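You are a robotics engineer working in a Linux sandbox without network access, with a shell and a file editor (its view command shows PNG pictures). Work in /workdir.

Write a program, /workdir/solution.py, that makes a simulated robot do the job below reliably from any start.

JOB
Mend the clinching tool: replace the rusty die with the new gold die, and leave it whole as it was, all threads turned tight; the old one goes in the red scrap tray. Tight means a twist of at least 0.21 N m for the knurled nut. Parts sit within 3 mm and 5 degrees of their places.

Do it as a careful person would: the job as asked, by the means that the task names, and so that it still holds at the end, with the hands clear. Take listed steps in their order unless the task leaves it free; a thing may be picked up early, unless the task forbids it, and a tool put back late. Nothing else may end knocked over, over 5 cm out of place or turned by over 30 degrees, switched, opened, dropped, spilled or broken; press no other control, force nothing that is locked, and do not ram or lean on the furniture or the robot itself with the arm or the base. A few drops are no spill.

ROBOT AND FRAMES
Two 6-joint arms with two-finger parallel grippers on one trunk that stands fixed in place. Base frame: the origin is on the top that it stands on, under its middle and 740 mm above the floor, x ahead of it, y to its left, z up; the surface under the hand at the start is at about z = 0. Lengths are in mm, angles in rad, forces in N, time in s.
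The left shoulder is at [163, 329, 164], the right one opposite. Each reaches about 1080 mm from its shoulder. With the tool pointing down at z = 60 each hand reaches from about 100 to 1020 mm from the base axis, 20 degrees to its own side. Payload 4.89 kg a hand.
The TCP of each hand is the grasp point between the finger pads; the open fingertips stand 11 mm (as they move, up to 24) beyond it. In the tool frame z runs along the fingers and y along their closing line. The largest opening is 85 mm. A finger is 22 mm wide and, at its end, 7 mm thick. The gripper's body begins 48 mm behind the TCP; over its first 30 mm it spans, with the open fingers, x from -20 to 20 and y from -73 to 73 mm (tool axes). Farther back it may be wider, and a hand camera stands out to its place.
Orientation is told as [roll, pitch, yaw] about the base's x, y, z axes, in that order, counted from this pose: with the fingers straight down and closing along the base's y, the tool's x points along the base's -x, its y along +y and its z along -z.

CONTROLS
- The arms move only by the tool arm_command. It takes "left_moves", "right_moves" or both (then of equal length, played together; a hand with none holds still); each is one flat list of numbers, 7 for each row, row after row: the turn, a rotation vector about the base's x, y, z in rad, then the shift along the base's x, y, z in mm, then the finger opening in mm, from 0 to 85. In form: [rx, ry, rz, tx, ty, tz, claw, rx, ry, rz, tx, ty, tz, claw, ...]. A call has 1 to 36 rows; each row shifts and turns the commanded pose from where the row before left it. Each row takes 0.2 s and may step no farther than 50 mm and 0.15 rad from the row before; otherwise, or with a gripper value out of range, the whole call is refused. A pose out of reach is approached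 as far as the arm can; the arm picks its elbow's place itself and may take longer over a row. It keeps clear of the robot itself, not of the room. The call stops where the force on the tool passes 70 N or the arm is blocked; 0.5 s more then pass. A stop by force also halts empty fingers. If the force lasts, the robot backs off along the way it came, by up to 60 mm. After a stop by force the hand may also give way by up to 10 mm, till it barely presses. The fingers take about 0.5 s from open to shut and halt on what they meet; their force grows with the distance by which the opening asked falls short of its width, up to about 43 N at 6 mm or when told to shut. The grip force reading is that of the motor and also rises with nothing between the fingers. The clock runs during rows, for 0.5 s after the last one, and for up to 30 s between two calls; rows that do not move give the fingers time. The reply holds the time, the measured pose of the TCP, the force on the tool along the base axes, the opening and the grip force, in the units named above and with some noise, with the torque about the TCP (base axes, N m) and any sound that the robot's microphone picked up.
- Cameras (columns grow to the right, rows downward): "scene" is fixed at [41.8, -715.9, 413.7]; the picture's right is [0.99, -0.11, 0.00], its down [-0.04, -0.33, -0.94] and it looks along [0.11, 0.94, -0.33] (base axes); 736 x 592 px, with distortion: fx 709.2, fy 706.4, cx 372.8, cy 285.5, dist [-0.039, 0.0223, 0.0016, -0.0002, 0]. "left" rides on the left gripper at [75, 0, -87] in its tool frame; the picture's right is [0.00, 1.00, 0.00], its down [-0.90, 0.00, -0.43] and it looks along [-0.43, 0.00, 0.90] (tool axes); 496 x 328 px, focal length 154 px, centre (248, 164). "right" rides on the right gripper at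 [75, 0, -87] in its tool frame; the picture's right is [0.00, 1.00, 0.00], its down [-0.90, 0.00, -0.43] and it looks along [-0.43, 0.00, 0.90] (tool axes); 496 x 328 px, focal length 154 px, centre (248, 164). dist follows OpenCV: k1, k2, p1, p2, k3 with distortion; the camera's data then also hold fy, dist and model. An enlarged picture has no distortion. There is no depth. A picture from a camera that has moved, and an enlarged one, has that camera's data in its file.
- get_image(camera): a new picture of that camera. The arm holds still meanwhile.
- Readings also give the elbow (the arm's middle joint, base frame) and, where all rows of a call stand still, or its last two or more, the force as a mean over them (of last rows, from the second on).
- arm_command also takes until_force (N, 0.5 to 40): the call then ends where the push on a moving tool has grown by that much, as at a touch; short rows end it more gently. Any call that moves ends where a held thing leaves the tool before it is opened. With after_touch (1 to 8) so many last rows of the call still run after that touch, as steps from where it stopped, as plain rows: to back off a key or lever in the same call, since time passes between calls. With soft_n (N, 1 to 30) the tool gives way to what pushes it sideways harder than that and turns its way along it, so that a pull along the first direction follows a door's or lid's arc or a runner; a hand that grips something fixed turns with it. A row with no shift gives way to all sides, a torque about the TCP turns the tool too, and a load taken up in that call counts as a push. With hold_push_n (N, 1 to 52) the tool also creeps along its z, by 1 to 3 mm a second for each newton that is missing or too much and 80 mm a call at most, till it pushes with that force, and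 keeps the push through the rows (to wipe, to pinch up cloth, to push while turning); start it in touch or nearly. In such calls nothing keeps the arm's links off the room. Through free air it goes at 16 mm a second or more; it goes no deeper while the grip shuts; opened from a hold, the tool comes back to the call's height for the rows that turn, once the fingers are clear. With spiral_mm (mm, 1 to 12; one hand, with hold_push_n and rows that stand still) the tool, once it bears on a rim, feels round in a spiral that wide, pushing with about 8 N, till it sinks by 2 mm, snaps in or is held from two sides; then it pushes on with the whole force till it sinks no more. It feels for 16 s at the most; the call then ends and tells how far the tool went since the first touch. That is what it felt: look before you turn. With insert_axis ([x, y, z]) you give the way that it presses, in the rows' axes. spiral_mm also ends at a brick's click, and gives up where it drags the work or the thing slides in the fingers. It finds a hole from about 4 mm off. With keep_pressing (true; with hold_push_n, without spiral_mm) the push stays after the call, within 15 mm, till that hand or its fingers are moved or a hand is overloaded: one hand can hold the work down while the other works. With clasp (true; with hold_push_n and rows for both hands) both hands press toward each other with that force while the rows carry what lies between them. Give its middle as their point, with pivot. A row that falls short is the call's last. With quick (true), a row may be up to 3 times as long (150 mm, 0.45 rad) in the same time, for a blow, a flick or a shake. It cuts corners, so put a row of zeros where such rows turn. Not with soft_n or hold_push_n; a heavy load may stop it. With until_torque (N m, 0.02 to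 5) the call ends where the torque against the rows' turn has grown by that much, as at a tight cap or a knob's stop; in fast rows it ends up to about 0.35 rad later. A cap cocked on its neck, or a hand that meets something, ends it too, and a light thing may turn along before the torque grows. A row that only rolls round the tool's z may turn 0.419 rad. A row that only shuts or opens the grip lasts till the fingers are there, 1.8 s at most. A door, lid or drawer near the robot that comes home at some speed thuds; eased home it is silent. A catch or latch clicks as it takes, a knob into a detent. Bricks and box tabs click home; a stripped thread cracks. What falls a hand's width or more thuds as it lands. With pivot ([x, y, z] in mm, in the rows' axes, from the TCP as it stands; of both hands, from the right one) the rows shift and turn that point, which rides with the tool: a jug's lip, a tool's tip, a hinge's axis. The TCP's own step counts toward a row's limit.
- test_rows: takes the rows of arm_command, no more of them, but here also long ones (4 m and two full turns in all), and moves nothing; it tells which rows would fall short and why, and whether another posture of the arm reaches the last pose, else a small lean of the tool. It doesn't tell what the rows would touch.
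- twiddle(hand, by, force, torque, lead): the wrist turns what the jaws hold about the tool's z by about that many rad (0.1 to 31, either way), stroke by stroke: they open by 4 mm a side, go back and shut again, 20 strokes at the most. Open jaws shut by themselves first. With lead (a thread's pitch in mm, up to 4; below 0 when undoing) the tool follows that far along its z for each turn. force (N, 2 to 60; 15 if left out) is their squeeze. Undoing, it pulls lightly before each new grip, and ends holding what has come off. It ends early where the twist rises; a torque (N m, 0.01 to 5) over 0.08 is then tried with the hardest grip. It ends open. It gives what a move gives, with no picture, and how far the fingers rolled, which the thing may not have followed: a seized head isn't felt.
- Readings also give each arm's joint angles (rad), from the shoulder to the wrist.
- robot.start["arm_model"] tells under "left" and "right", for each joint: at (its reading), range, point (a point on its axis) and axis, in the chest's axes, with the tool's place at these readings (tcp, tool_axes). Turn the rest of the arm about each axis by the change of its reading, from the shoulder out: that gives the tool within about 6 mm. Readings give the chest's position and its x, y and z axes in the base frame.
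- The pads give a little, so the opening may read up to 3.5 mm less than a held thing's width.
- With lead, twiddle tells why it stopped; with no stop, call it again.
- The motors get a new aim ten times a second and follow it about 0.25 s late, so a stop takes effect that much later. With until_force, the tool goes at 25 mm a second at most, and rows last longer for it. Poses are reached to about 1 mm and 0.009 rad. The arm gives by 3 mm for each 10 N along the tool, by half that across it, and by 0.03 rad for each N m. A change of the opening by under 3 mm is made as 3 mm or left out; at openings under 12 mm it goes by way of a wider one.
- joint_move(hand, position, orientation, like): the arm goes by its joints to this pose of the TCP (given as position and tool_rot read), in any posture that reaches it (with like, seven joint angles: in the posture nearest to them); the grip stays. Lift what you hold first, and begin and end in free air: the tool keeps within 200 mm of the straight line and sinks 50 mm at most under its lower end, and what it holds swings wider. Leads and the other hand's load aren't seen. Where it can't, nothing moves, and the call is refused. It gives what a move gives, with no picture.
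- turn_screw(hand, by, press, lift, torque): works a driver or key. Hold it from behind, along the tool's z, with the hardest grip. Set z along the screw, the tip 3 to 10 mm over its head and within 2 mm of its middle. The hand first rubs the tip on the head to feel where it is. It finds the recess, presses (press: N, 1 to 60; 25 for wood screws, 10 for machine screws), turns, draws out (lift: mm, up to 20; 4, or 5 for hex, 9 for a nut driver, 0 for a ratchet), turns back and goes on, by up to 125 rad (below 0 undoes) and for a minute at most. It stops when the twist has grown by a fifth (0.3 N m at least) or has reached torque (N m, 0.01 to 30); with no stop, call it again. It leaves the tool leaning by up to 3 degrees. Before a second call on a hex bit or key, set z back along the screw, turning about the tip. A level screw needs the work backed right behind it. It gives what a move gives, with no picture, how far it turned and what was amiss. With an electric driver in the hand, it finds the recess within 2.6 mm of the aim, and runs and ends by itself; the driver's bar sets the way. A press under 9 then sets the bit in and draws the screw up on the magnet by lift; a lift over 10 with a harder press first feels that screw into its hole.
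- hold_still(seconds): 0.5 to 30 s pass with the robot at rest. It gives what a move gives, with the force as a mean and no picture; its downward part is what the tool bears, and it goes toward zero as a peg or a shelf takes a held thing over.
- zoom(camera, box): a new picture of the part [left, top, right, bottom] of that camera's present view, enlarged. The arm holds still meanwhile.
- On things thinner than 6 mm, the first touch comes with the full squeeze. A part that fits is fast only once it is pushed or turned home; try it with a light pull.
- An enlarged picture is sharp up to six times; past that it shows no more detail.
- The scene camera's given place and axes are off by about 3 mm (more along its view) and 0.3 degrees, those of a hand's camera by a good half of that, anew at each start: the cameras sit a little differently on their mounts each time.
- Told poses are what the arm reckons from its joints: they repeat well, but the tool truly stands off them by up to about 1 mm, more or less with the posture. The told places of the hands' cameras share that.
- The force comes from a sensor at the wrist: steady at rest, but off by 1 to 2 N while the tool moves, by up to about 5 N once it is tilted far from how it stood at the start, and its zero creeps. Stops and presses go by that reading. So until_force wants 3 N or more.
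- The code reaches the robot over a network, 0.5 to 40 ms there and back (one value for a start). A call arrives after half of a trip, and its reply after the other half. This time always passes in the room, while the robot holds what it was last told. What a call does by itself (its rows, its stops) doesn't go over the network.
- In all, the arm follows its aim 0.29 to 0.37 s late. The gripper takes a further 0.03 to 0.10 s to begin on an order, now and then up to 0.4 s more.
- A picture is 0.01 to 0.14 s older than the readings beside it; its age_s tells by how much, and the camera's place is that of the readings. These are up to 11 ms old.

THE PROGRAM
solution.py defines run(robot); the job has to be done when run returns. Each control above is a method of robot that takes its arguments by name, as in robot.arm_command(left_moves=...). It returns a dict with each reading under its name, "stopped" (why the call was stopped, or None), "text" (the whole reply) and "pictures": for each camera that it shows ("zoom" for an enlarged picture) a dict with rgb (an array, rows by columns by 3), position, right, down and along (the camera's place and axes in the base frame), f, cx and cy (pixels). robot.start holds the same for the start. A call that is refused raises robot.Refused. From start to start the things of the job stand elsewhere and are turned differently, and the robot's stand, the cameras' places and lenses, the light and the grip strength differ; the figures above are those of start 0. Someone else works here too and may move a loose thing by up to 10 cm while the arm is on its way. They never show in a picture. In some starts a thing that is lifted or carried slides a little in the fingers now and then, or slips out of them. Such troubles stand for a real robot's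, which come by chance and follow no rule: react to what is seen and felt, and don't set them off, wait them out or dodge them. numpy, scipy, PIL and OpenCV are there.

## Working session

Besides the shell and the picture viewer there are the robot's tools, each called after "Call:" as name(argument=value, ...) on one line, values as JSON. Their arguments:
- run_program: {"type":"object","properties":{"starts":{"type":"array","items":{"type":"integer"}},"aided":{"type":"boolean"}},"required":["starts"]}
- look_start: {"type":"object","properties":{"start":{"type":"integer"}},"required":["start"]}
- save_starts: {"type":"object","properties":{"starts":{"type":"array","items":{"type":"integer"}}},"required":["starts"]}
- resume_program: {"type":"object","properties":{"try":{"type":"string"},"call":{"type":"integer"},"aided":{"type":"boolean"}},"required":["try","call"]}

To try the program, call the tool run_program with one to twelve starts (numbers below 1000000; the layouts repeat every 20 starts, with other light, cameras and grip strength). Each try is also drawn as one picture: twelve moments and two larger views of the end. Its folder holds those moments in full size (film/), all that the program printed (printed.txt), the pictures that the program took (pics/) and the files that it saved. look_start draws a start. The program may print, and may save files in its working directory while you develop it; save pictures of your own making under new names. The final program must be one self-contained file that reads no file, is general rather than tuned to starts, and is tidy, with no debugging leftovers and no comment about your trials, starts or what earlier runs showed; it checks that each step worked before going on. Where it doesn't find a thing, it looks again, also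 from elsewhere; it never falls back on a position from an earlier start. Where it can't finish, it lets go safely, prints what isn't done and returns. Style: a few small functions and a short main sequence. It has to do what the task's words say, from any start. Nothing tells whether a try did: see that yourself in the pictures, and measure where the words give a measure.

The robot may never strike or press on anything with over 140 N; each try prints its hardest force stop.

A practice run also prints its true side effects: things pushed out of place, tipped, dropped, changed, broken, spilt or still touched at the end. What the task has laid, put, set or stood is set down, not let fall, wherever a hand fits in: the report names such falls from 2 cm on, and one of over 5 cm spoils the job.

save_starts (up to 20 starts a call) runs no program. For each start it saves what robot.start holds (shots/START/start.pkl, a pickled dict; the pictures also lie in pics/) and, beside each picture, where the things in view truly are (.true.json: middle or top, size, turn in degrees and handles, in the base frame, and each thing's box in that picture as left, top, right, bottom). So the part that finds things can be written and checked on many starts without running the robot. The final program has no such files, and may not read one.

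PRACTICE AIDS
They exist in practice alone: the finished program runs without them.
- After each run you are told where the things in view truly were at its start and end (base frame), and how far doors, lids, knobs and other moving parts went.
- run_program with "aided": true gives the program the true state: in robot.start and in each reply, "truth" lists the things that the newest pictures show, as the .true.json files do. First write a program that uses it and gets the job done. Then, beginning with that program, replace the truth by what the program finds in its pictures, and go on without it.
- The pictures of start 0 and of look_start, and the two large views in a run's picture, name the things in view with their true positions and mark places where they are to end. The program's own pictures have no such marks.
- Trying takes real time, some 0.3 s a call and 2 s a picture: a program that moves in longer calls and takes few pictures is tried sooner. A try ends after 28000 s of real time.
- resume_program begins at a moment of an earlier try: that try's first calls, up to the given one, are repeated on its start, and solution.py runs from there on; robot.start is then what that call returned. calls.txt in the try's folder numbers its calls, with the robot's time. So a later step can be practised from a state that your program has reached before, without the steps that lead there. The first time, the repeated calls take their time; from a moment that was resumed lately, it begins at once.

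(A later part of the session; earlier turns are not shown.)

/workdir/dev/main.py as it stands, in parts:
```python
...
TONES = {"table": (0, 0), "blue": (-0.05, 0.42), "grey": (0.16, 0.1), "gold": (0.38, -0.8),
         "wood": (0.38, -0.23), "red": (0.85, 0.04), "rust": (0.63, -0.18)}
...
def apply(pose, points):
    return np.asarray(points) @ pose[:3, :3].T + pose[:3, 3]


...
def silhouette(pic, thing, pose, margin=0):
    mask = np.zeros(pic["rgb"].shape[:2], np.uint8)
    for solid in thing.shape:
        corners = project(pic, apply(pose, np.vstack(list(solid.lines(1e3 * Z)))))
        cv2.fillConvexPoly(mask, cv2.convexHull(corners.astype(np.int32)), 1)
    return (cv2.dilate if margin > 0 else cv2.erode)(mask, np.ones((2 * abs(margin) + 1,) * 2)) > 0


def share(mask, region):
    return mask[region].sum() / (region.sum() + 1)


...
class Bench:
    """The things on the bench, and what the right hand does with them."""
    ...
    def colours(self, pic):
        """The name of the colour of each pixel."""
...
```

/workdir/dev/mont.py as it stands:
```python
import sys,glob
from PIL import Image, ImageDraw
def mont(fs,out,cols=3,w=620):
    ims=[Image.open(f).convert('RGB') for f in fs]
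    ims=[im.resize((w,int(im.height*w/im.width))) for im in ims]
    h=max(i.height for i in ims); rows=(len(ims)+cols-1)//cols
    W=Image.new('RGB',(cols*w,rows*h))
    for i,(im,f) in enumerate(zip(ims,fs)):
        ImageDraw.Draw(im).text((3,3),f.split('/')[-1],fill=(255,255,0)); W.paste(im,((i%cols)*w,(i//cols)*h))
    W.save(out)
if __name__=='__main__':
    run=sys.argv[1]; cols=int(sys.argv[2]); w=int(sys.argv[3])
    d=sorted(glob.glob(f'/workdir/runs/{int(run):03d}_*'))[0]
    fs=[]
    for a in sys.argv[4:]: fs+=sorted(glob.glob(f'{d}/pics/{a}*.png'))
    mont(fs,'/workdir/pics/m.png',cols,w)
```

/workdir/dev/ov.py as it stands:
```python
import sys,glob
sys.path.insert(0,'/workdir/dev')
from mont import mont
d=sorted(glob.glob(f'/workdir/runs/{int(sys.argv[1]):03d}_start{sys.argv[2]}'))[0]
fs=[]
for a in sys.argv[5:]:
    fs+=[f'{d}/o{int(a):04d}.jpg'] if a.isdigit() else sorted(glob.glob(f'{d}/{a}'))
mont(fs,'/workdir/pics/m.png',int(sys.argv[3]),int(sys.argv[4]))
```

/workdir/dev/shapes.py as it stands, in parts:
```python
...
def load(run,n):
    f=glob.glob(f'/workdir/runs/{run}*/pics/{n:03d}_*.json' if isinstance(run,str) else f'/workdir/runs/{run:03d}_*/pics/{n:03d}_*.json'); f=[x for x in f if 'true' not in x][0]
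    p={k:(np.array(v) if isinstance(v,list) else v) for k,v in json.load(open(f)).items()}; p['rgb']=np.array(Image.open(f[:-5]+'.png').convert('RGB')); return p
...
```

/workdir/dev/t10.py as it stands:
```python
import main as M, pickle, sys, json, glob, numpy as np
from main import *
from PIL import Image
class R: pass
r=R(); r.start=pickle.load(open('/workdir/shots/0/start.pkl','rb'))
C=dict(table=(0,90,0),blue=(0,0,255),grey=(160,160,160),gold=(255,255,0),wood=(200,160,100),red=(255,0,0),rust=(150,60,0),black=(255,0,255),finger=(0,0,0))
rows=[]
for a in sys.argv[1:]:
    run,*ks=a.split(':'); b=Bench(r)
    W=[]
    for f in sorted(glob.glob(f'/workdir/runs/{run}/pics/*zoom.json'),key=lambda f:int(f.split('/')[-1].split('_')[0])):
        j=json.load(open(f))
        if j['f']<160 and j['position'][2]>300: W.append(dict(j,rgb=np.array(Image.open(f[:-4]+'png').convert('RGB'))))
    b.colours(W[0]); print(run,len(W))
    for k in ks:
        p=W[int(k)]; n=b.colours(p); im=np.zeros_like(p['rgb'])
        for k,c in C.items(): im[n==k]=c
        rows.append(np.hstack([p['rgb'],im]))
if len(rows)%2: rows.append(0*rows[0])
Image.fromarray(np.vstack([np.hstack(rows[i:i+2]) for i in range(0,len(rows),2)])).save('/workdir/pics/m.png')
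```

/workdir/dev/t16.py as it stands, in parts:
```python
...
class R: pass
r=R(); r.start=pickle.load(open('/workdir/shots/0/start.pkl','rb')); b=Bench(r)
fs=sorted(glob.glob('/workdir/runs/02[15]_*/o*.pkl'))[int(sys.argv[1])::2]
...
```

Call:
run_program(starts=[92,93,94,95,96,97,98,99,40,50], aided=true)

```text
start 92: the program ran to its end; ended at 790 s after 727 calls; force stops 0; side effects: none; picture: runs/026_start92/film.png
truly, at the start (base frame, mm): gold die middle [262.0, 165.0, 13.0], turned -153.0 degrees; guide bridge middle [180.0, 150.0, 53.0], turned -90.0 degrees; red spring sleeve middle [180.0, 150.0, 71.0], turned -90.0 degrees; punch middle [180.0, 150.0, 70.0], turned -90.0 degrees; knurled nut middle [180.0, 210.0, 65.0], turned -90.0 degrees; knurled nut middle [180.0, 90.0, 65.0], turned -90.0 degrees; red scrap tray top [191.0, -267.0, 4.0], turned -81.0 degrees; leaflet middle [487.0, 115.0, 133.0], turned -86.0 degrees; parts block middle [260.0, 530.0, 13.0], turned -90.0 degrees
truly, at the end (base frame, mm): gold die middle [180.0, 150.0, 27.0], turned -169.0 degrees; guide bridge middle [180.0, 150.0, 53.0], turned -90.0 degrees; red spring sleeve middle [180.0, 150.0, 71.0], turned -90.0 degrees; punch middle [180.0, 150.0, 70.0], turned -68.0 degrees; knurled nut middle [180.0, 210.0, 64.0], turned -27.0 degrees; knurled nut middle [180.0, 90.0, 64.0], turned -28.0 degrees; rusty die middle [191.0, -268.0, 17.0], turned -5.0 degrees; red scrap tray top [191.0, -267.0, 4.0], turned -81.0 degrees; leaflet middle [487.0, 115.0, 133.0], turned -86.0 degrees
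The tool is mended.

start 93: the program ran to its end; ended at 457 s after 703 calls; force stops 0; side effects: none; picture: runs/026_start93/film.png
truly, at the start (base frame, mm): gold die middle [201.0, 142.0, 13.0], turned 90.0 degrees; guide bridge middle [180.0, 0.0, 53.0], turned -90.0 degrees; red spring sleeve middle [180.0, 0.0, 71.0], turned -90.0 degrees; punch middle [180.0, 0.0, 70.0], turned -90.0 degrees; knurled nut middle [180.0, 60.0, 65.0], turned -90.0 degrees; knurled nut middle [180.0, -60.0, 65.0], turned -90.0 degrees; red scrap tray top [283.0, -321.0, 4.0], turned -64.0 degrees; leaflet middle [457.0, 64.0, 133.0], turned -77.0 degrees; red scrap tray middle [283.0, -321.0, 18.0], turned -64.0 degrees
truly, at the end (base frame, mm): gold die middle [201.0, 142.0, 13.0], turned 90.0 degrees; guide bridge middle [135.0, 229.0, 9.0], turned 90.0 degrees; red spring sleeve middle [294.0, 1.0, 15.0], turned -90.0 degrees; punch middle [260.0, 305.0, 33.0], turned -90.0 degrees; knurled nut middle [179.0, -173.0, 9.0], turned -3.0 degrees; knurled nut middle [294.0, -76.0, 9.0], turned -12.0 degrees; rusty die middle [180.0, 0.0, 27.0], turned -90.0 degrees; red scrap tray top [283.0, -321.0, 4.0], turned -64.0 degrees; leaflet middle [457.0, 64.0, 133.0], turned -77.0 degrees; red scrap tray middle [283.0, -321.0, 18.0], turned -64.0 degrees
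Stopped: there is no place in reach for the rusty die. Not done: scrap the rusty die, seat the gold die, put on the bridge, tighten the first nut, tighten the second nut, put on the sleeve, put in the punch

start 94: the program ran to its end; ended at 695 s after 528 calls; force stops 0; side effects: none; picture: runs/026_start94/film.png
truly, at the start (base frame, mm): gold die middle [289.0, 242.0, 13.0], turned -129.0 degrees; guide bridge middle [280.0, 0.0, 53.0], turned -90.0 degrees; red spring sleeve middle [280.0, 0.0, 71.0], turned -90.0 degrees; punch middle [280.0, 0.0, 70.0], turned -90.0 degrees; knurled nut middle [280.0, 60.0, 65.0], turned -90.0 degrees; knurled nut middle [280.0, -60.0, 65.0], turned -90.0 degrees; rusty die middle [280.0, 0.0, 27.0], turned -90.0 degrees; red scrap tray top [232.0, -296.0, 4.0], turned -51.0 degrees; leaflet middle [538.0, -137.0, 133.0], turned -91.0 degrees; parts block middle [360.0, 380.0, 13.0], turned -90.0 degrees
truly, at the end (base frame, mm): gold die middle [280.0, 0.0, 27.0], turned 173.0 degrees; guide bridge middle [280.0, -1.0, 53.0], turned -90.0 degrees; red spring sleeve middle [280.0, 0.0, 71.0], turned -90.0 degrees; punch middle [280.0, 0.0, 70.0], turned -90.0 degrees; knurled nut middle [280.0, 60.0, 64.0], turned -28.0 degrees; knurled nut middle [280.0, -60.0, 64.0], turned -16.0 degrees; rusty die middle [231.0, -294.0, 17.0], turned -36.0 degrees; red scrap tray top [232.0, -296.0, 4.0], turned -51.0 degrees; leaflet middle [538.0, -137.0, 133.0], turned -91.0 degrees; red scrap tray middle [232.0, -296.0, 18.0], turned -51.0 degrees
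The tool is mended.

start 95: the program ran to its end; ended at 921 s after 631 calls; force stops 0; side effects: none; picture: runs/026_start95/film.png
truly, at the start (base frame, mm): gold die middle [109.0, 105.0, 13.0], turned 163.0 degrees; guide bridge middle [230.0, 100.0, 53.0], turned -90.0 degrees; red spring sleeve middle [230.0, 100.0, 71.0], turned -90.0 degrees; punch middle [230.0, 100.0, 70.0], turned -90.0 degrees; knurled nut middle [230.0, 160.0, 65.0], turned -90.0 degrees; knurled nut middle [230.0, 40.0, 65.0], turned -90.0 degrees; red scrap tray top [178.0, -250.0, 4.0], turned -74.0 degrees; leaflet middle [439.0, 134.0, 133.0], turned -84.0 degrees; parts block middle [310.0, 480.0, 13.0], turned -90.0 degrees
truly, at the end (base frame, mm): gold die middle [230.0, 100.0, 27.0], turned 163.0 degrees; guide bridge middle [230.0, 100.0, 53.0], turned -91.0 degrees; red spring sleeve middle [231.0, -73.0, 15.0], turned -90.0 degrees; punch middle [310.0, 404.0, 33.0], turned -91.0 degrees; knurled nut middle [117.0, 186.0, 9.0], turned -2.0 degrees; knurled nut middle [342.0, 44.0, 15.0], turned -164.0 degrees; rusty die middle [177.0, -251.0, 17.0], turned 1.0 degrees; red scrap tray top [178.0, -250.0, 4.0], turned -74.0 degrees; parts block middle [310.0, 480.0, 13.0], turned -90.0 degrees; leaflet middle [439.0, 134.0, 133.0], turned -84.0 degrees
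Stopped: the first nut was not found. Not done: tighten the first nut, tighten the second nut, put on the sleeve, put in the punch

start 96: the program ran to its end; ended at 1257 s after 1180 calls; force stops 0; side effects: none; picture: runs/026_start96/film.png
truly, at the start (base frame, mm): gold die middle [222.0, 324.0, 13.0], turned 35.0 degrees; guide bridge middle [180.0, 150.0, 53.0], turned -90.0 degrees; red spring sleeve middle [180.0, 150.0, 71.0], turned -90.0 degrees; punch middle [180.0, 150.0, 70.0], turned -90.0 degrees; knurled nut middle [180.0, 210.0, 65.0], turned -90.0 degrees; knurled nut middle [180.0, 90.0, 65.0], turned -90.0 degrees; rusty die middle [180.0, 150.0, 27.0], turned -90.0 degrees; red scrap tray top [240.0, -129.0, 4.0], turned -95.0 degrees; leaflet middle [468.0, 184.0, 133.0], turned -102.0 degrees; parts block middle [260.0, 530.0, 13.0], turned -90.0 degrees; red scrap tray middle [240.0, -129.0, 18.0], turned -95.0 degrees
truly, at the end (base frame, mm): gold die middle [428.0, -117.0, 14.0], turned 100.0 degrees; guide bridge middle [66.0, 200.0, 9.0], turned -90.0 degrees; red spring sleeve middle [373.0, -77.0, 14.0], turned -75.0 degrees; punch middle [260.0, 455.0, 33.0], turned -59.0 degrees; knurled nut middle [313.0, 324.0, 9.0], turned -2.0 degrees; knurled nut middle [293.0, 242.0, 9.0], turned 143.0 degrees; rusty die middle [240.0, -130.0, 17.0], turned -34.0 degrees; red scrap tray top [240.0, -129.0, 4.0], turned -95.0 degrees; red scrap tray middle [240.0, -129.0, 18.0], turned -95.0 degrees; leaflet middle [468.0, 184.0, 133.0], turned -102.0 degrees
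Stopped: the gold die is not where it should be. Not done: seat the gold die, put on the bridge, tighten the first nut, tighten the second nut, put on the sleeve, put in the punch

start 97: the program ran to its end; ended at 757 s after 537 calls; force stops 0; side effects: none; picture: runs/026_start97/film.png
truly, at the start (base frame, mm): gold die middle [182.0, 241.0, 13.0], turned -57.0 degrees; guide bridge middle [280.0, 100.0, 53.0], turned -90.0 degrees; red spring sleeve middle [280.0, 100.0, 71.0], turned -90.0 degrees; punch middle [280.0, 100.0, 70.0], turned -90.0 degrees; knurled nut middle [280.0, 160.0, 65.0], turned -90.0 degrees; knurled nut middle [280.0, 40.0, 65.0], turned -90.0 degrees; red scrap tray top [267.0, -270.0, 4.0], turned -114.0 degrees; leaflet middle [580.0, -11.0, 133.0], turned -95.0 degrees; parts block middle [360.0, 480.0, 13.0], turned -90.0 degrees
truly, at the end (base frame, mm): guide bridge middle [280.0, 100.0, 53.0], turned -90.0 degrees; red spring sleeve middle [281.0, 100.0, 71.0], turned -90.0 degrees; punch middle [280.0, 100.0, 70.0], turned 90.0 degrees; knurled nut middle [280.0, 160.0, 64.0], turned -32.0 degrees; knurled nut middle [280.0, 40.0, 64.0], turned 52.0 degrees; rusty die middle [267.0, -270.0, 17.0], turned -53.0 degrees; red scrap tray top [267.0, -270.0, 4.0], turned -114.0 degrees; leaflet middle [580.0, -11.0, 133.0], turned -95.0 degrees; red scrap tray middle [267.0, -270.0, 18.0], turned -114.0 degrees
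The tool is mended.

start 98: the program ran to its end; ended at 840 s after 601 calls; force stops 0; side effects: none; picture: runs/026_start98/film.png
truly, at the start (base frame, mm): gold die middle [150.0, 268.0, 13.0], turned 33.0 degrees; guide bridge middle [280.0, 0.0, 53.0], turned -90.0 degrees; red spring sleeve middle [280.0, 0.0, 71.0], turned -90.0 degrees; punch middle [280.0, 0.0, 70.0], turned -90.0 degrees; knurled nut middle [280.0, 60.0, 65.0], turned -90.0 degrees; knurled nut middle [280.0, -60.0, 65.0], turned -90.0 degrees; red scrap tray top [332.0, -264.0, 4.0], turned -123.0 degrees; leaflet middle [568.0, -106.0, 133.0], turned -86.0 degrees; parts block middle [360.0, 380.0, 13.0], turned -90.0 degrees; red scrap tray middle [332.0, -264.0, 18.0], turned -123.0 degrees
truly, at the end (base frame, mm): guide bridge middle [280.0, 0.0, 53.0], turned -90.0 degrees; red spring sleeve middle [279.0, 0.0, 71.0], turned -90.0 degrees; punch middle [280.0, 0.0, 70.0], turned -88.0 degrees; knurled nut middle [280.0, 60.0, 64.0], turned 33.0 degrees; knurled nut middle [280.0, -60.0, 64.0], turned 158.0 degrees; rusty die middle [331.0, -263.0, 17.0], turned -63.0 degrees; red scrap tray top [332.0, -264.0, 4.0], turned -123.0 degrees; leaflet middle [568.0, -106.0, 133.0], turned -86.0 degrees; red scrap tray middle [332.0, -264.0, 18.0], turned -123.0 degrees
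The tool is mended.

start 99: the program ran to its end; ended at 813 s after 629 calls; force stops 0; side effects: none; picture: runs/026_start99/film.png
truly, at the start (base frame, mm): gold die middle [192.0, 170.0, 13.0], turned -16.0 degrees; guide bridge middle [180.0, 0.0, 53.0], turned -90.0 degrees; red spring sleeve middle [180.0, 0.0, 71.0], turned -90.0 degrees; punch middle [180.0, 0.0, 70.0], turned -90.0 degrees; knurled nut middle [180.0, 60.0, 65.0], turned -90.0 degrees; knurled nut middle [180.0, -60.0, 65.0], turned -90.0 degrees; red scrap tray top [378.0, -346.0, 4.0], turned -105.0 degrees; leaflet middle [399.0, 40.0, 133.0], turned -98.0 degrees; red scrap tray middle [378.0, -346.0, 18.0], turned -105.0 degrees; parts block middle [260.0, 380.0, 13.0], turned -90.0 degrees
truly, at the end (base frame, mm): guide bridge middle [179.0, 0.0, 53.0], turned -90.0 degrees; red spring sleeve middle [179.0, 1.0, 71.0], turned -90.0 degrees; punch middle [180.0, 0.0, 70.0], turned -90.0 degrees; knurled nut middle [180.0, 60.0, 64.0], turned 52.0 degrees; knurled nut middle [180.0, -60.0, 64.0], turned -158.0 degrees; rusty die middle [376.0, -347.0, 17.0], turned -47.0 degrees; red scrap tray top [378.0, -346.0, 4.0], turned -105.0 degrees; leaflet middle [399.0, 40.0, 133.0], turned -98.0 degrees
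The tool is mended.

start 40: the program ran to its end; ended at 810 s after 567 calls; force stops 0; side effects: none; picture: runs/026_start40/film.png
truly, at the start (base frame, mm): gold die middle [86.0, 44.0, 13.0], turned -21.0 degrees; guide bridge middle [180.0, 200.0, 53.0], turned -90.0 degrees; red spring sleeve middle [180.0, 200.0, 71.0], turned -90.0 degrees; punch middle [180.0, 200.0, 70.0], turned -90.0 degrees; knurled nut middle [180.0, 260.0, 65.0], turned -90.0 degrees; knurled nut middle [180.0, 140.0, 65.0], turned -90.0 degrees; red scrap tray top [167.0, -113.0, 4.0], turned -52.0 degrees; leaflet middle [489.0, 129.0, 133.0], turned -80.0 degrees; parts block middle [260.0, 580.0, 13.0], turned -90.0 degrees
truly, at the end (base frame, mm): gold die middle [86.0, 44.0, 13.0], turned -21.0 degrees; guide bridge middle [66.0, 201.0, 9.0], turned -90.0 degrees; red spring sleeve middle [294.0, 201.0, 15.0], turned -90.0 degrees; punch middle [260.0, 504.0, 33.0], turned -90.0 degrees; knurled nut middle [294.0, 279.0, 9.0], turned -4.0 degrees; knurled nut middle [294.0, 123.0, 9.0], turned -6.0 degrees; rusty die middle [-156.0, -5.0, 14.0], turned 23.0 degrees; red scrap tray top [167.0, -113.0, 4.0], turned -52.0 degrees; parts block middle [260.0, 580.0, 13.0], turned -90.0 degrees; leaflet middle [489.0, 129.0, 133.0], turned -80.0 degrees
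Stopped: the rusty die was not found. Not done: scrap the rusty die, seat the gold die, put on the bridge, tighten the first nut, tighten the second nut, put on the sleeve, put in the punch

start 50: the program ran to its end; ended at 801 s after 482 calls; force stops 0; side effects: clinch nut0 on the floor; picture: runs/026_start50/film.png
truly, at the start (base frame, mm): gold die middle [15.0, 276.0, 13.0], turned -108.0 degrees; guide bridge middle [180.0, 100.0, 53.0], turned -90.0 degrees; red spring sleeve middle [180.0, 100.0, 71.0], turned -90.0 degrees; punch middle [180.0, 100.0, 70.0], turned -90.0 degrees; knurled nut middle [180.0, 160.0, 65.0], turned -90.0 degrees; knurled nut middle [180.0, 40.0, 65.0], turned -90.0 degrees; red scrap tray top [218.0, -243.0, 4.0], turned -80.0 degrees; red scrap tray middle [218.0, -243.0, 18.0], turned -80.0 degrees; parts block middle [260.0, 480.0, 13.0], turned -90.0 degrees
truly, at the end (base frame, mm): gold die middle [15.0, 276.0, 13.0], turned -108.0 degrees; guide bridge middle [180.0, 100.0, 53.0], turned -90.0 degrees; red spring sleeve middle [180.0, 273.0, 15.0], turned -90.0 degrees; punch middle [260.0, 405.0, 33.0], turned -90.0 degrees; knurled nut middle [198.0, -74.0, 9.0], turned -3.0 degrees; red scrap tray top [218.0, -243.0, 4.0], turned -80.0 degrees; red scrap tray middle [218.0, -243.0, 18.0], turned -80.0 degrees; leaflet middle [375.0, 109.0, 133.0], turned -88.0 degrees
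Stopped: the second nut was not found. Not done: take off the second nut, take off the bridge, scrap the rusty die, seat the gold die, put on the bridge, tighten the first nut, tighten the second nut, put on the sleeve, put in the punch
```

```bash
cd /workdir; grep -c DROP runs/026*/log.txt | tr '\n' ' '; echo; f(){ sed -E 's/ +/ /g; s/\[ /[/g' | cut -c1-${1:-170}; }; echo == 93; sed -n '/===== scrap/,$p' runs/026_start93/log.txt | f | head -9; echo == 95; sed -n '/===== tighten the first/,$p' runs/026_start95/log.txt | grep -v examined | f | head -14; echo == 96;  sed -n '/===== seat/,$p' runs/026_start96/log.txt | grep -v -E "examined|blobs|travel|kept|lifted" | f | head -40; echo == 40; grep -A3 DROP runs/026_start40/log.txt | f | tail -4;  echo == 50; grep -B1 -A3 DROP runs/026_start50/log.txt | f | tail -5
```

```text
runs/026_start40/log.txt:2 runs/026_start50/log.txt:1 runs/026_start92/log.txt:4 runs/026_start93/log.txt:1 runs/026_start94/log.txt:2 runs/026_start95/log.txt:2 runs/026_start96/log.txt:3 runs/026_start97/log.txt:3 runs/026_start98/log.txt:4 runs/026_start99/log.txt:3 
== 93
[426s #285] ===== scrap the rusty die
[431s #309] pick rusty die lean 0.0 at [180.51 -0.8 75.47 -0. 0. 1.56]
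[431s #310] measure rusty die [180.1 -0.7 14. ] yaw 89.8 r 0.52 d [-0.21 0.23 0. ] rot [0. 0. 0.] ([180.0, 0.0], 14.0, -90.0, 0)
[435s #313] gripped at [180.9 -0.5 48.6] yaw 1.57 off [0.8 0.2 0.6] w 28.1 F [-0.6 -0.3 2.5] T 0.0 
[437s #314] lifted at [180.8 -0.5 67.9] yaw 1.57 w 28.1 F [0.4 0.1 -1. ] T 0.02 
[437s #338] TROUBLE there is no place in reach for the rusty die
[437s #362] TROUBLE there is no place in reach for the rusty die
[437s #386] TROUBLE there is no place in reach for the rusty die
[437s #410] TROUBLE there is no place in reach for the rusty die
== 95
[451s #351] ===== tighten the first nut
[455s #355] pick first nut lean 0.0 at [231.23 273.14 52.41 -0. 0. 1.57]
[455s #356] measure first nut [231.5 273.1 0. ] yaw 90.0 r 0.50 d [0.22 -0.23 0. ] rot [0. 0. 0.] ([232.0, 272.0], 0.0, -4.0, 0)
[459s #359] gripped at [231. 272.8 26.1] yaw 1.57 off [-0.5 -0.3 0.1] w 28.1 F [-1.6 -0.7 0.2] T 0.02 
[460s #360] lifted at [231.1 272.8 38. ] yaw 1.57 w 28.1 F [-1.3 -0.9 -1.3] T 0.0 
[460s #363] travel 20 [[231, 273, 38], [255, 206, 94], [279, 140, 95], [303, 74, 59], [281, 40, 107]]
[466s #365] DROP first nut row 15 at [264. 40.4 110.2]
[468s #367] TROUBLE the first nut slipped
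[472s #371] blobs first nut [(227, 113, -0.4)]
[514s #391] blobs first nut [(242, 100, -0.3)]
[518s #395] blobs first nut [(218, 100, -0.5)]
[522s #399] blobs first nut [(229, 134, -0.2)]
[526s #404] blobs first nut [(250, 137, -0.2)]
[548s #416] blobs first nut [(252, 82, 0.2)]
== 96
[413s #329] ===== seat the gold die
[420s #333] pick gold die lean 0.0 at [224.2 328.25 61.5 0. 0. 1.57]
[420s #334] measure gold die [220.8 324.2 0. ] yaw 0.0 r 0.66 d [-3.04 -3.99 0. ] rot [0. 0. 0.] ([222.0, 324.0], 0.0, 35.0, 0)
[424s #337] gripped at [221.3 324. 34.3] yaw 1.57 off [0.5 -0.2 0.3] w 28.0 F [0.4 0.4 2.3] T -0.01 
[431s #343] DROP gold die row 12 at [197.1 150.5 67.7]
[433s #345] TROUBLE the gold die slipped
[447s #357] examine gold die [351.5 187.2 28. ] yaw -179.9 tilt 176 r 0.61 ([272.0, 165.0], -4.0, -69.0, 90)
[467s #385] pick gold die lean 2.35 at [338.68 191.3 62.36 -0. 0.79 2.83]
[467s #386] measure gold die [352.7 185.7 26. ] yaw -33.0 tilt 180 r 0.36 d [2. -2.01 0. ] rot [0. 0. 0.] ([272.0, 165.0], -4.0, -69.0, 90)
[471s #389] gripped at [340.6 189.4 25.5] yaw 2.83 off [-0.2 -0.1 -0.3] w 28.4 F [0.9 -0.1 -0.5] T -0.09 
[482s #417] slid gold die [364.5 -95.4 49.2] yaw 2.5 tilt 83 r 0.33 d [0.36 0.38 -0.58] rot [-0. -0.13 -0. ] ([272.0, 165.0], -4.0, -69.0, 90)
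[486s #419] lowered at [365.4 -96. 27.4] yaw 0.00 off [-0.6 0.4 0.3] w 28.4 F [0.5 0.3 0.7] T -0.11 STOP
[488s #422] measure gold die [363.9 -99.3 14. ] yaw 1.2 tilt 90 r 0.23 d [-1.11 -3.3 0. ] rot [0. 0. 0.02] ([272.0, 165.0], -4.0, -69.0, 90)
[488s #422] TROUBLE the gold die is not where it should be
[502s #434] examine gold die [267.2 181.3 13.4] yaw -79.9 tilt 85 r 0.47 ([272.0, 165.0], -4.0, -69.0, 90)
[502s #435] drag gold die True [-0.31 -0.95 0. ] (np.int64(2), array([271.61, 193.92, 38.39, -0. , 0.4 , 2.62]))
[530s #443] TROUBLE the gold die or its place is out of reach
[547s #455] examine gold die [248.5 123.7 14. ] yaw -154.6 tilt 91 r 0.67 ([261.0, 128.0], -2.0, -68.0, 90)
[555s #505] pick gold die lean 1.57 at [263.77 129.86 52.79 0. -0. 0.38]
[555s #506] measure gold die [248. 123.5 14. ] yaw 14.1 tilt 90 r 0.44 d [-0.51 -0.2 0. ] rot [-0. 0. 0.] ([261.0, 128.0], -2.0, -68.0, 90)
[560s #509] gripped at [263.3 129.4 30.1] yaw 0.38 off [-0. -0.3 0.6] w 27.6 F [0.2 0.4 0.8] T -0.01 
[567s #563] slid gold die [360.6 -82.6 49.3] yaw 88.7 tilt 97 r 0.44 d [-0.44 -0.14 1.97] rot [0. 0.13 0. ] ([361.0, -97.0], 31.0, 179.0, 90)
[569s #565] lowered at [360.7 -99.3 58.5] yaw -1.57 off [0.6 0.5 28.4] w 27.6 F [0.6 0.1 1.5] T 0.0 STOP
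[570s #566] TROUBLE the gold die did not go into its place
[582s #629] slid gold die [442.9 -113.9 33.9] yaw 0.6 tilt 98 r 0.45 d [0.98 0.3 7.97] rot [-0. 0.14 0. ] ([430.0, -114.0], 15.0, 81.0, 91)
[584s #631] lowered at [427.6 -114.2 25.2] yaw 3.15 off [0.2 -0.4 1. ] w 27.6 F [-0.2 0.2 1.8] T 0.01 STOP
[588s #634] measure gold die [439.4 -114.2 14. ] yaw -179.7 tilt 90 r 0.41 d [-2.56 -0.21 0. ] rot [0. 0. 0.] ([427.0, -114.0], -2.0, 90.0, 90)
[606s #646] examine gold die [406. -114.8 13.4] yaw 174.5 tilt 88 r 0.53 ([427.0, -114.0], -2.0, 90.0, 90)
[619s #654] pick gold die lean 0.7 at [379.4 -111.9 53.1 -0. 0.87 3.08]
[619s #655] measure gold die [406.6 -115. 14. ] yaw -179.2 tilt 90 r 0.22 d [0.65 -0.24 0. ] rot [0. -0. 0.06] ([427.0, -114.0], -2.0, 90.0, 90)
[619s #655] TROUBLE the gold die is not where it should be
[637s #667] examine gold die [405.7 -115. 12.9] yaw 174.2 tilt 88 r 0.52 ([427.0, -114.0], -2.0, 90.0, 90)
[651s #675] pick gold die lean 0.7 at [376.9 -111.7 53.04 -0. 0.87 3.06]
[651s #676] measure gold die [406.6 -115.7 14. ] yaw 177.2 tilt 90 r 0.22 d [0.87 -0.63 0. ] rot [0. 0. 0.05] ([427.0, -114.0], -2.0, 90.0, 90)
[651s #676] TROUBLE the gold die is not where it should be
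[676s #693] examine gold die [405.8 -114.8 13.2] yaw 174.4 tilt 87 r 0.54 ([427.0, -114.0], -2.0, 90.0, 90)
[689s #701] pick gold die lean 0.7 at [376.9 -114.3 53.01 -0. 0.87 3.07]
[689s #702] measure gold die [406.3 -114.7 14. ] yaw 178.8 tilt 90 r 0.22 d [0.53 0.08 0. ] rot [-0. 0. 0.06] ([427.0, -114.0], -2.0, 90.0, 90)
[689s #702] TROUBLE the gold die is not where it should be
[707s #714] examine gold die [405.6 -117.8 11.6] yaw 174.5 tilt 88 r 0.50 ([427.0, -114.0], -2.0, 90.0, 90)
== 40
[351s #269] DROP rusty die row 10 at [123.1 79.7 81.3]
[353s #271] TROUBLE the rusty die slipped
[357s #275] blobs rusty die []
[367s #283] examined rusty die [123.16 79.83 0. ]
== 50
[280s #176] ! ['heard: thud, thud']
[280s #176] DROP second nut row 3 at [99. 188.6 71.3]
[282s #178] TROUBLE the second nut slipped
[286s #182] blobs second nut [(202, 82, 0.1)]
[296s #190] examined second nut [202.38 82.23 0. ]
```

```bash
cd /workdir; cat > solution.py <<'E'
import numpy as np
def run(robot):
    p=np.array(robot.start['right_position']); print(p)
    for tx,ty in ((283,-321),(300,-310),(320,-300)):
      for yaw in (0,-1.5,1.5,-3):
        d=np.array([tx,ty,78])-p
        rows=[0,0,yaw/3,*(d/3),0]*3+[0,0,0,0,0,-48,0]
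        print(tx,yaw,robot.test_rows(right_moves=rows)['text'][:260])
E
cd dev; python3 t10.py 026_start95:2:3:4:5
```

```text
026_start95 16
```

Call:
resume_program(try="026_start93", call=314)

```text
start 93: the program ran to its end; ended at 437 s after 12 calls; force stops 0; side effects: clinch die worn is still touched; picture: runs/027_start93/film.png
truly, at the start (base frame, mm): gold die middle [201.0, 142.0, 13.0], turned 90.0 degrees; guide bridge middle [180.0, 0.0, 53.0], turned -90.0 degrees; red spring sleeve middle [180.0, 0.0, 71.0], turned -90.0 degrees; punch middle [180.0, 0.0, 70.0], turned -90.0 degrees; knurled nut middle [180.0, 60.0, 65.0], turned -90.0 degrees; knurled nut middle [180.0, -60.0, 65.0], turned -90.0 degrees; red scrap tray top [283.0, -321.0, 4.0], turned -64.0 degrees; leaflet middle [457.0, 64.0, 133.0], turned -77.0 degrees; red scrap tray middle [283.0, -321.0, 18.0], turned -64.0 degrees
truly, at the end (base frame, mm): gold die middle [201.0, 142.0, 13.0], turned 90.0 degrees; guide bridge middle [135.0, 229.0, 9.0], turned 90.0 degrees; red spring sleeve middle [294.0, 1.0, 15.0], turned -90.0 degrees; punch middle [260.0, 305.0, 33.0], turned -90.0 degrees; knurled nut middle [179.0, -173.0, 9.0], turned -3.0 degrees; knurled nut middle [294.0, -76.0, 9.0], turned -12.0 degrees; rusty die middle [180.0, 0.0, 47.0], turned -90.0 degrees; red scrap tray top [283.0, -321.0, 4.0], turned -64.0 degrees; leaflet middle [457.0, 64.0, 133.0], turned -77.0 degrees; red scrap tray middle [283.0, -321.0, 18.0], turned -64.0 degrees; parts block middle [260.0, 380.0, 13.0], turned -90.0 degrees
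[180.6  -0.3  67.9]
283 0 right hand would fall short: row 4 (row 4: the arm would meet the robot's body; short by 6.0 mm and 0.0 rad; no clear posture reaches the last pose from here; it does with the tool turned by [0.0, -0.262, 0.0] rad about the base axes)
283 -1.5 right hand would fall short: row 4 (row 4: the arm would meet the robot's body; short by 6.0 mm and 0.0 rad; no clear posture reaches the last pose from here; it does with the tool turned by [-0.262, -0.017, 0.0] rad about the base axes)
283 1.5 right hand would fall short: row 3, 4 (row 3: joint 6 at its end (1 is at the shoulder); short by 20.0 mm and 0.087 rad; no clear posture reaches the last pose from here; it does with the tool turned by [0.175, -0.192, 0.0] rad about the base axes)
283 -3 right hand would fall short: row 4 (row 4: the arm would meet the robot's body; short by 5.0 mm and 0.0 rad; no clear posture reaches the last pose from here; it does with the tool turned by [-0.035, 0.262, 0.0] rad about the base axes)
300 0 every row is in reach
300 -1.5 every row is in reach
300 1.5 right hand would fall short: row 3, 4 (row 3: joint 6 at its end (1 is at the shoulder); short by 13.0 mm and 0.052 rad; another posture of the arm reaches the last pose)
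300 -3 every row is in reach
320 0 every row is in reach
320 -1.5 every row is in reach
320 1.5 right hand would fall short: row 3, 4 (row 3: joint 6 at its end (1 is at the shoulder); short by 8.0 mm and 0.035 rad; another posture of the arm reaches the last pose)
320 -3 every row is in reach
```

View /workdir/pics/m.png

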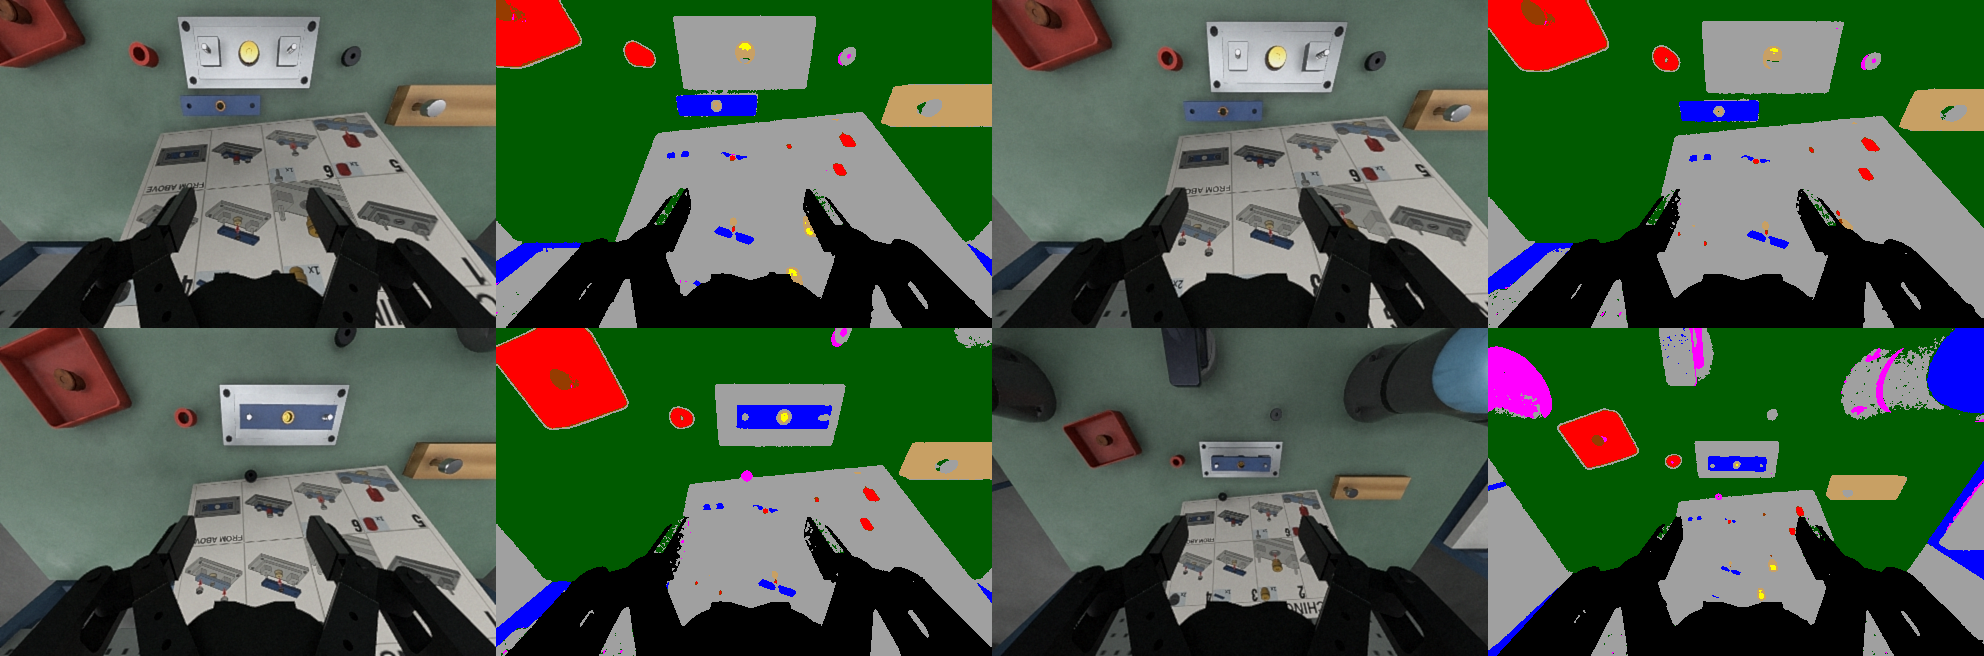

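```bash
cd /workdir/dev; cat > t17.py <<'E'
import main as M, pickle, sys, numpy as np, glob, os
from main import *
np.set_printoptions(precision=2,suppress=True)
class R: pass
r=R(); r.start=pickle.load(open('/workdir/shots/0/start.pkl','rb'))
K=list(TONES)+['black','finger']; out={}
for f in sorted(glob.glob('/workdir/runs/02[0-6]_*/e*.pkl')):
    g=f.replace('/e0','/o0').replace('/e1','/o1')
    if not os.path.exists(g): continue
    e=pickle.load(open(f,'rb')); o=pickle.load(open(g,'rb')); b=Bench(r); b.table_tone=e['tone']
    part=[t for t in b.things if t.name==e['name']][0]
    ok=bool(o['truth']) and norm(apply(o['pose'],part.middle)[:2]-o['truth'][0][0])<6
    h=np.mean([[share(n==k,s) for k in K] for n,s in [(b.colours(p),silhouette(p,part,o['pose'])) for p in e['pics']]],0)
    if ok: out.setdefault(part.name.split()[-1] if 'nut' in part.name else part.name,[]).append(h)
    else: print('BAD',f[14:],part.name,h)
print(K)
for k,v in out.items(): print(k,len(v),'\n  min',np.min(v,0),'\n  med',np.median(v,0),'\n  max',np.max(v,0))
E
python3 t17.py | awk '!s[substr($0,1,16) $3 $4]++ || !/BAD/' | cut -c1-130; cd ..; python3 dev/ov.py 26 96 3 500 357 646 655
```

```text
Traceback (most recent call last):
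  File "/workdir/dev/t17.py", line 12, in <module>
    ok=bool(o['truth']) and norm(apply(o['pose'],part.middle)[:2]-o['truth'][0][0])<6
                                       ~^^^^^^^^
KeyError: 'pose'
```

View /workdir/pics/m.png

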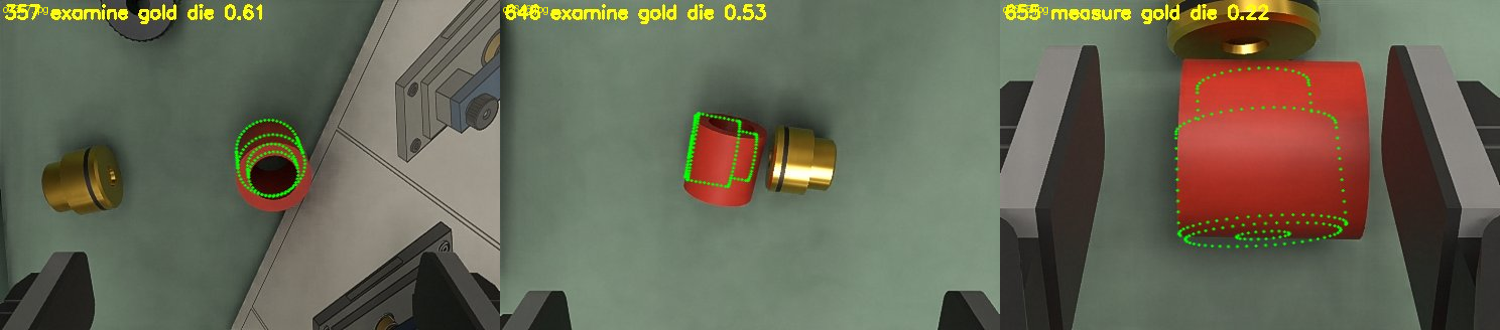

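```bash
cd /workdir/dev; sed -i "s#g=f.replace('/e0','/o0').replace('/e1','/o1')#g=f[:-9]+'o'+f[-8:]#; s#if not os.path.exists(g): continue#if not os.path.exists(g) or 'pose' not in pickle.load(open(g,'rb')): continue#" t17.py; python3 t17.py | awk '!s[substr($0,1,16) $3 $4]++ || !/BAD/' | cut -c1-130
```

```text
BAD 026_start96/e0357.pkl gold die [0.   0.   0.01 0.   0.   0.74 0.01 0.23 0.  ]
['table', 'blue', 'grey', 'gold', 'wood', 'red', 'rust', 'black', 'finger']
sleeve 16 
  min [0.   0.   0.   0.   0.01 0.71 0.02 0.   0.  ] 
  med [0.   0.   0.01 0.   0.01 0.87 0.03 0.07 0.  ] 
  max [0.07 0.   0.04 0.   0.01 0.96 0.04 0.23 0.  ]
nut 46 
  min [0.   0.   0.04 0.   0.   0.   0.   0.2  0.  ] 
  med [0.07 0.   0.55 0.   0.   0.   0.   0.39 0.  ] 
  max [0.15 0.06 0.7  0.   0.   0.   0.   0.93 0.  ]
gold die 19 
  min [0.   0.   0.   0.45 0.06 0.   0.   0.01 0.  ] 
  med [0.07 0.   0.01 0.64 0.2  0.   0.   0.03 0.  ] 
  max [0.16 0.   0.2  0.8  0.34 0.05 0.01 0.12 0.  ]
punch 58 
  min [0.   0.   0.35 0.   0.   0.   0.   0.   0.  ] 
  med [0.37 0.   0.59 0.   0.   0.   0.   0.01 0.  ] 
  max [0.48 0.04 0.84 0.   0.21 0.45 0.01 0.37 0.  ]
bridge 28 
  min [0.   0.83 0.   0.   0.   0.   0.   0.01 0.  ] 
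  med [0.02 0.9  0.02 0.   0.02 0.   0.   0.03 0.  ] 
  max [0.16 0.91 0.1  0.01 0.03 0.   0.   0.04 0.  ]
rusty die 18 
  min [0.   0.   0.02 0.   0.01 0.   0.7  0.01 0.  ] 
  med [0.02 0.   0.05 0.   0.07 0.   0.82 0.03 0.  ] 
  max [0.03 0.   0.07 0.   0.08 0.   0.84 0.21 0.  ]
```

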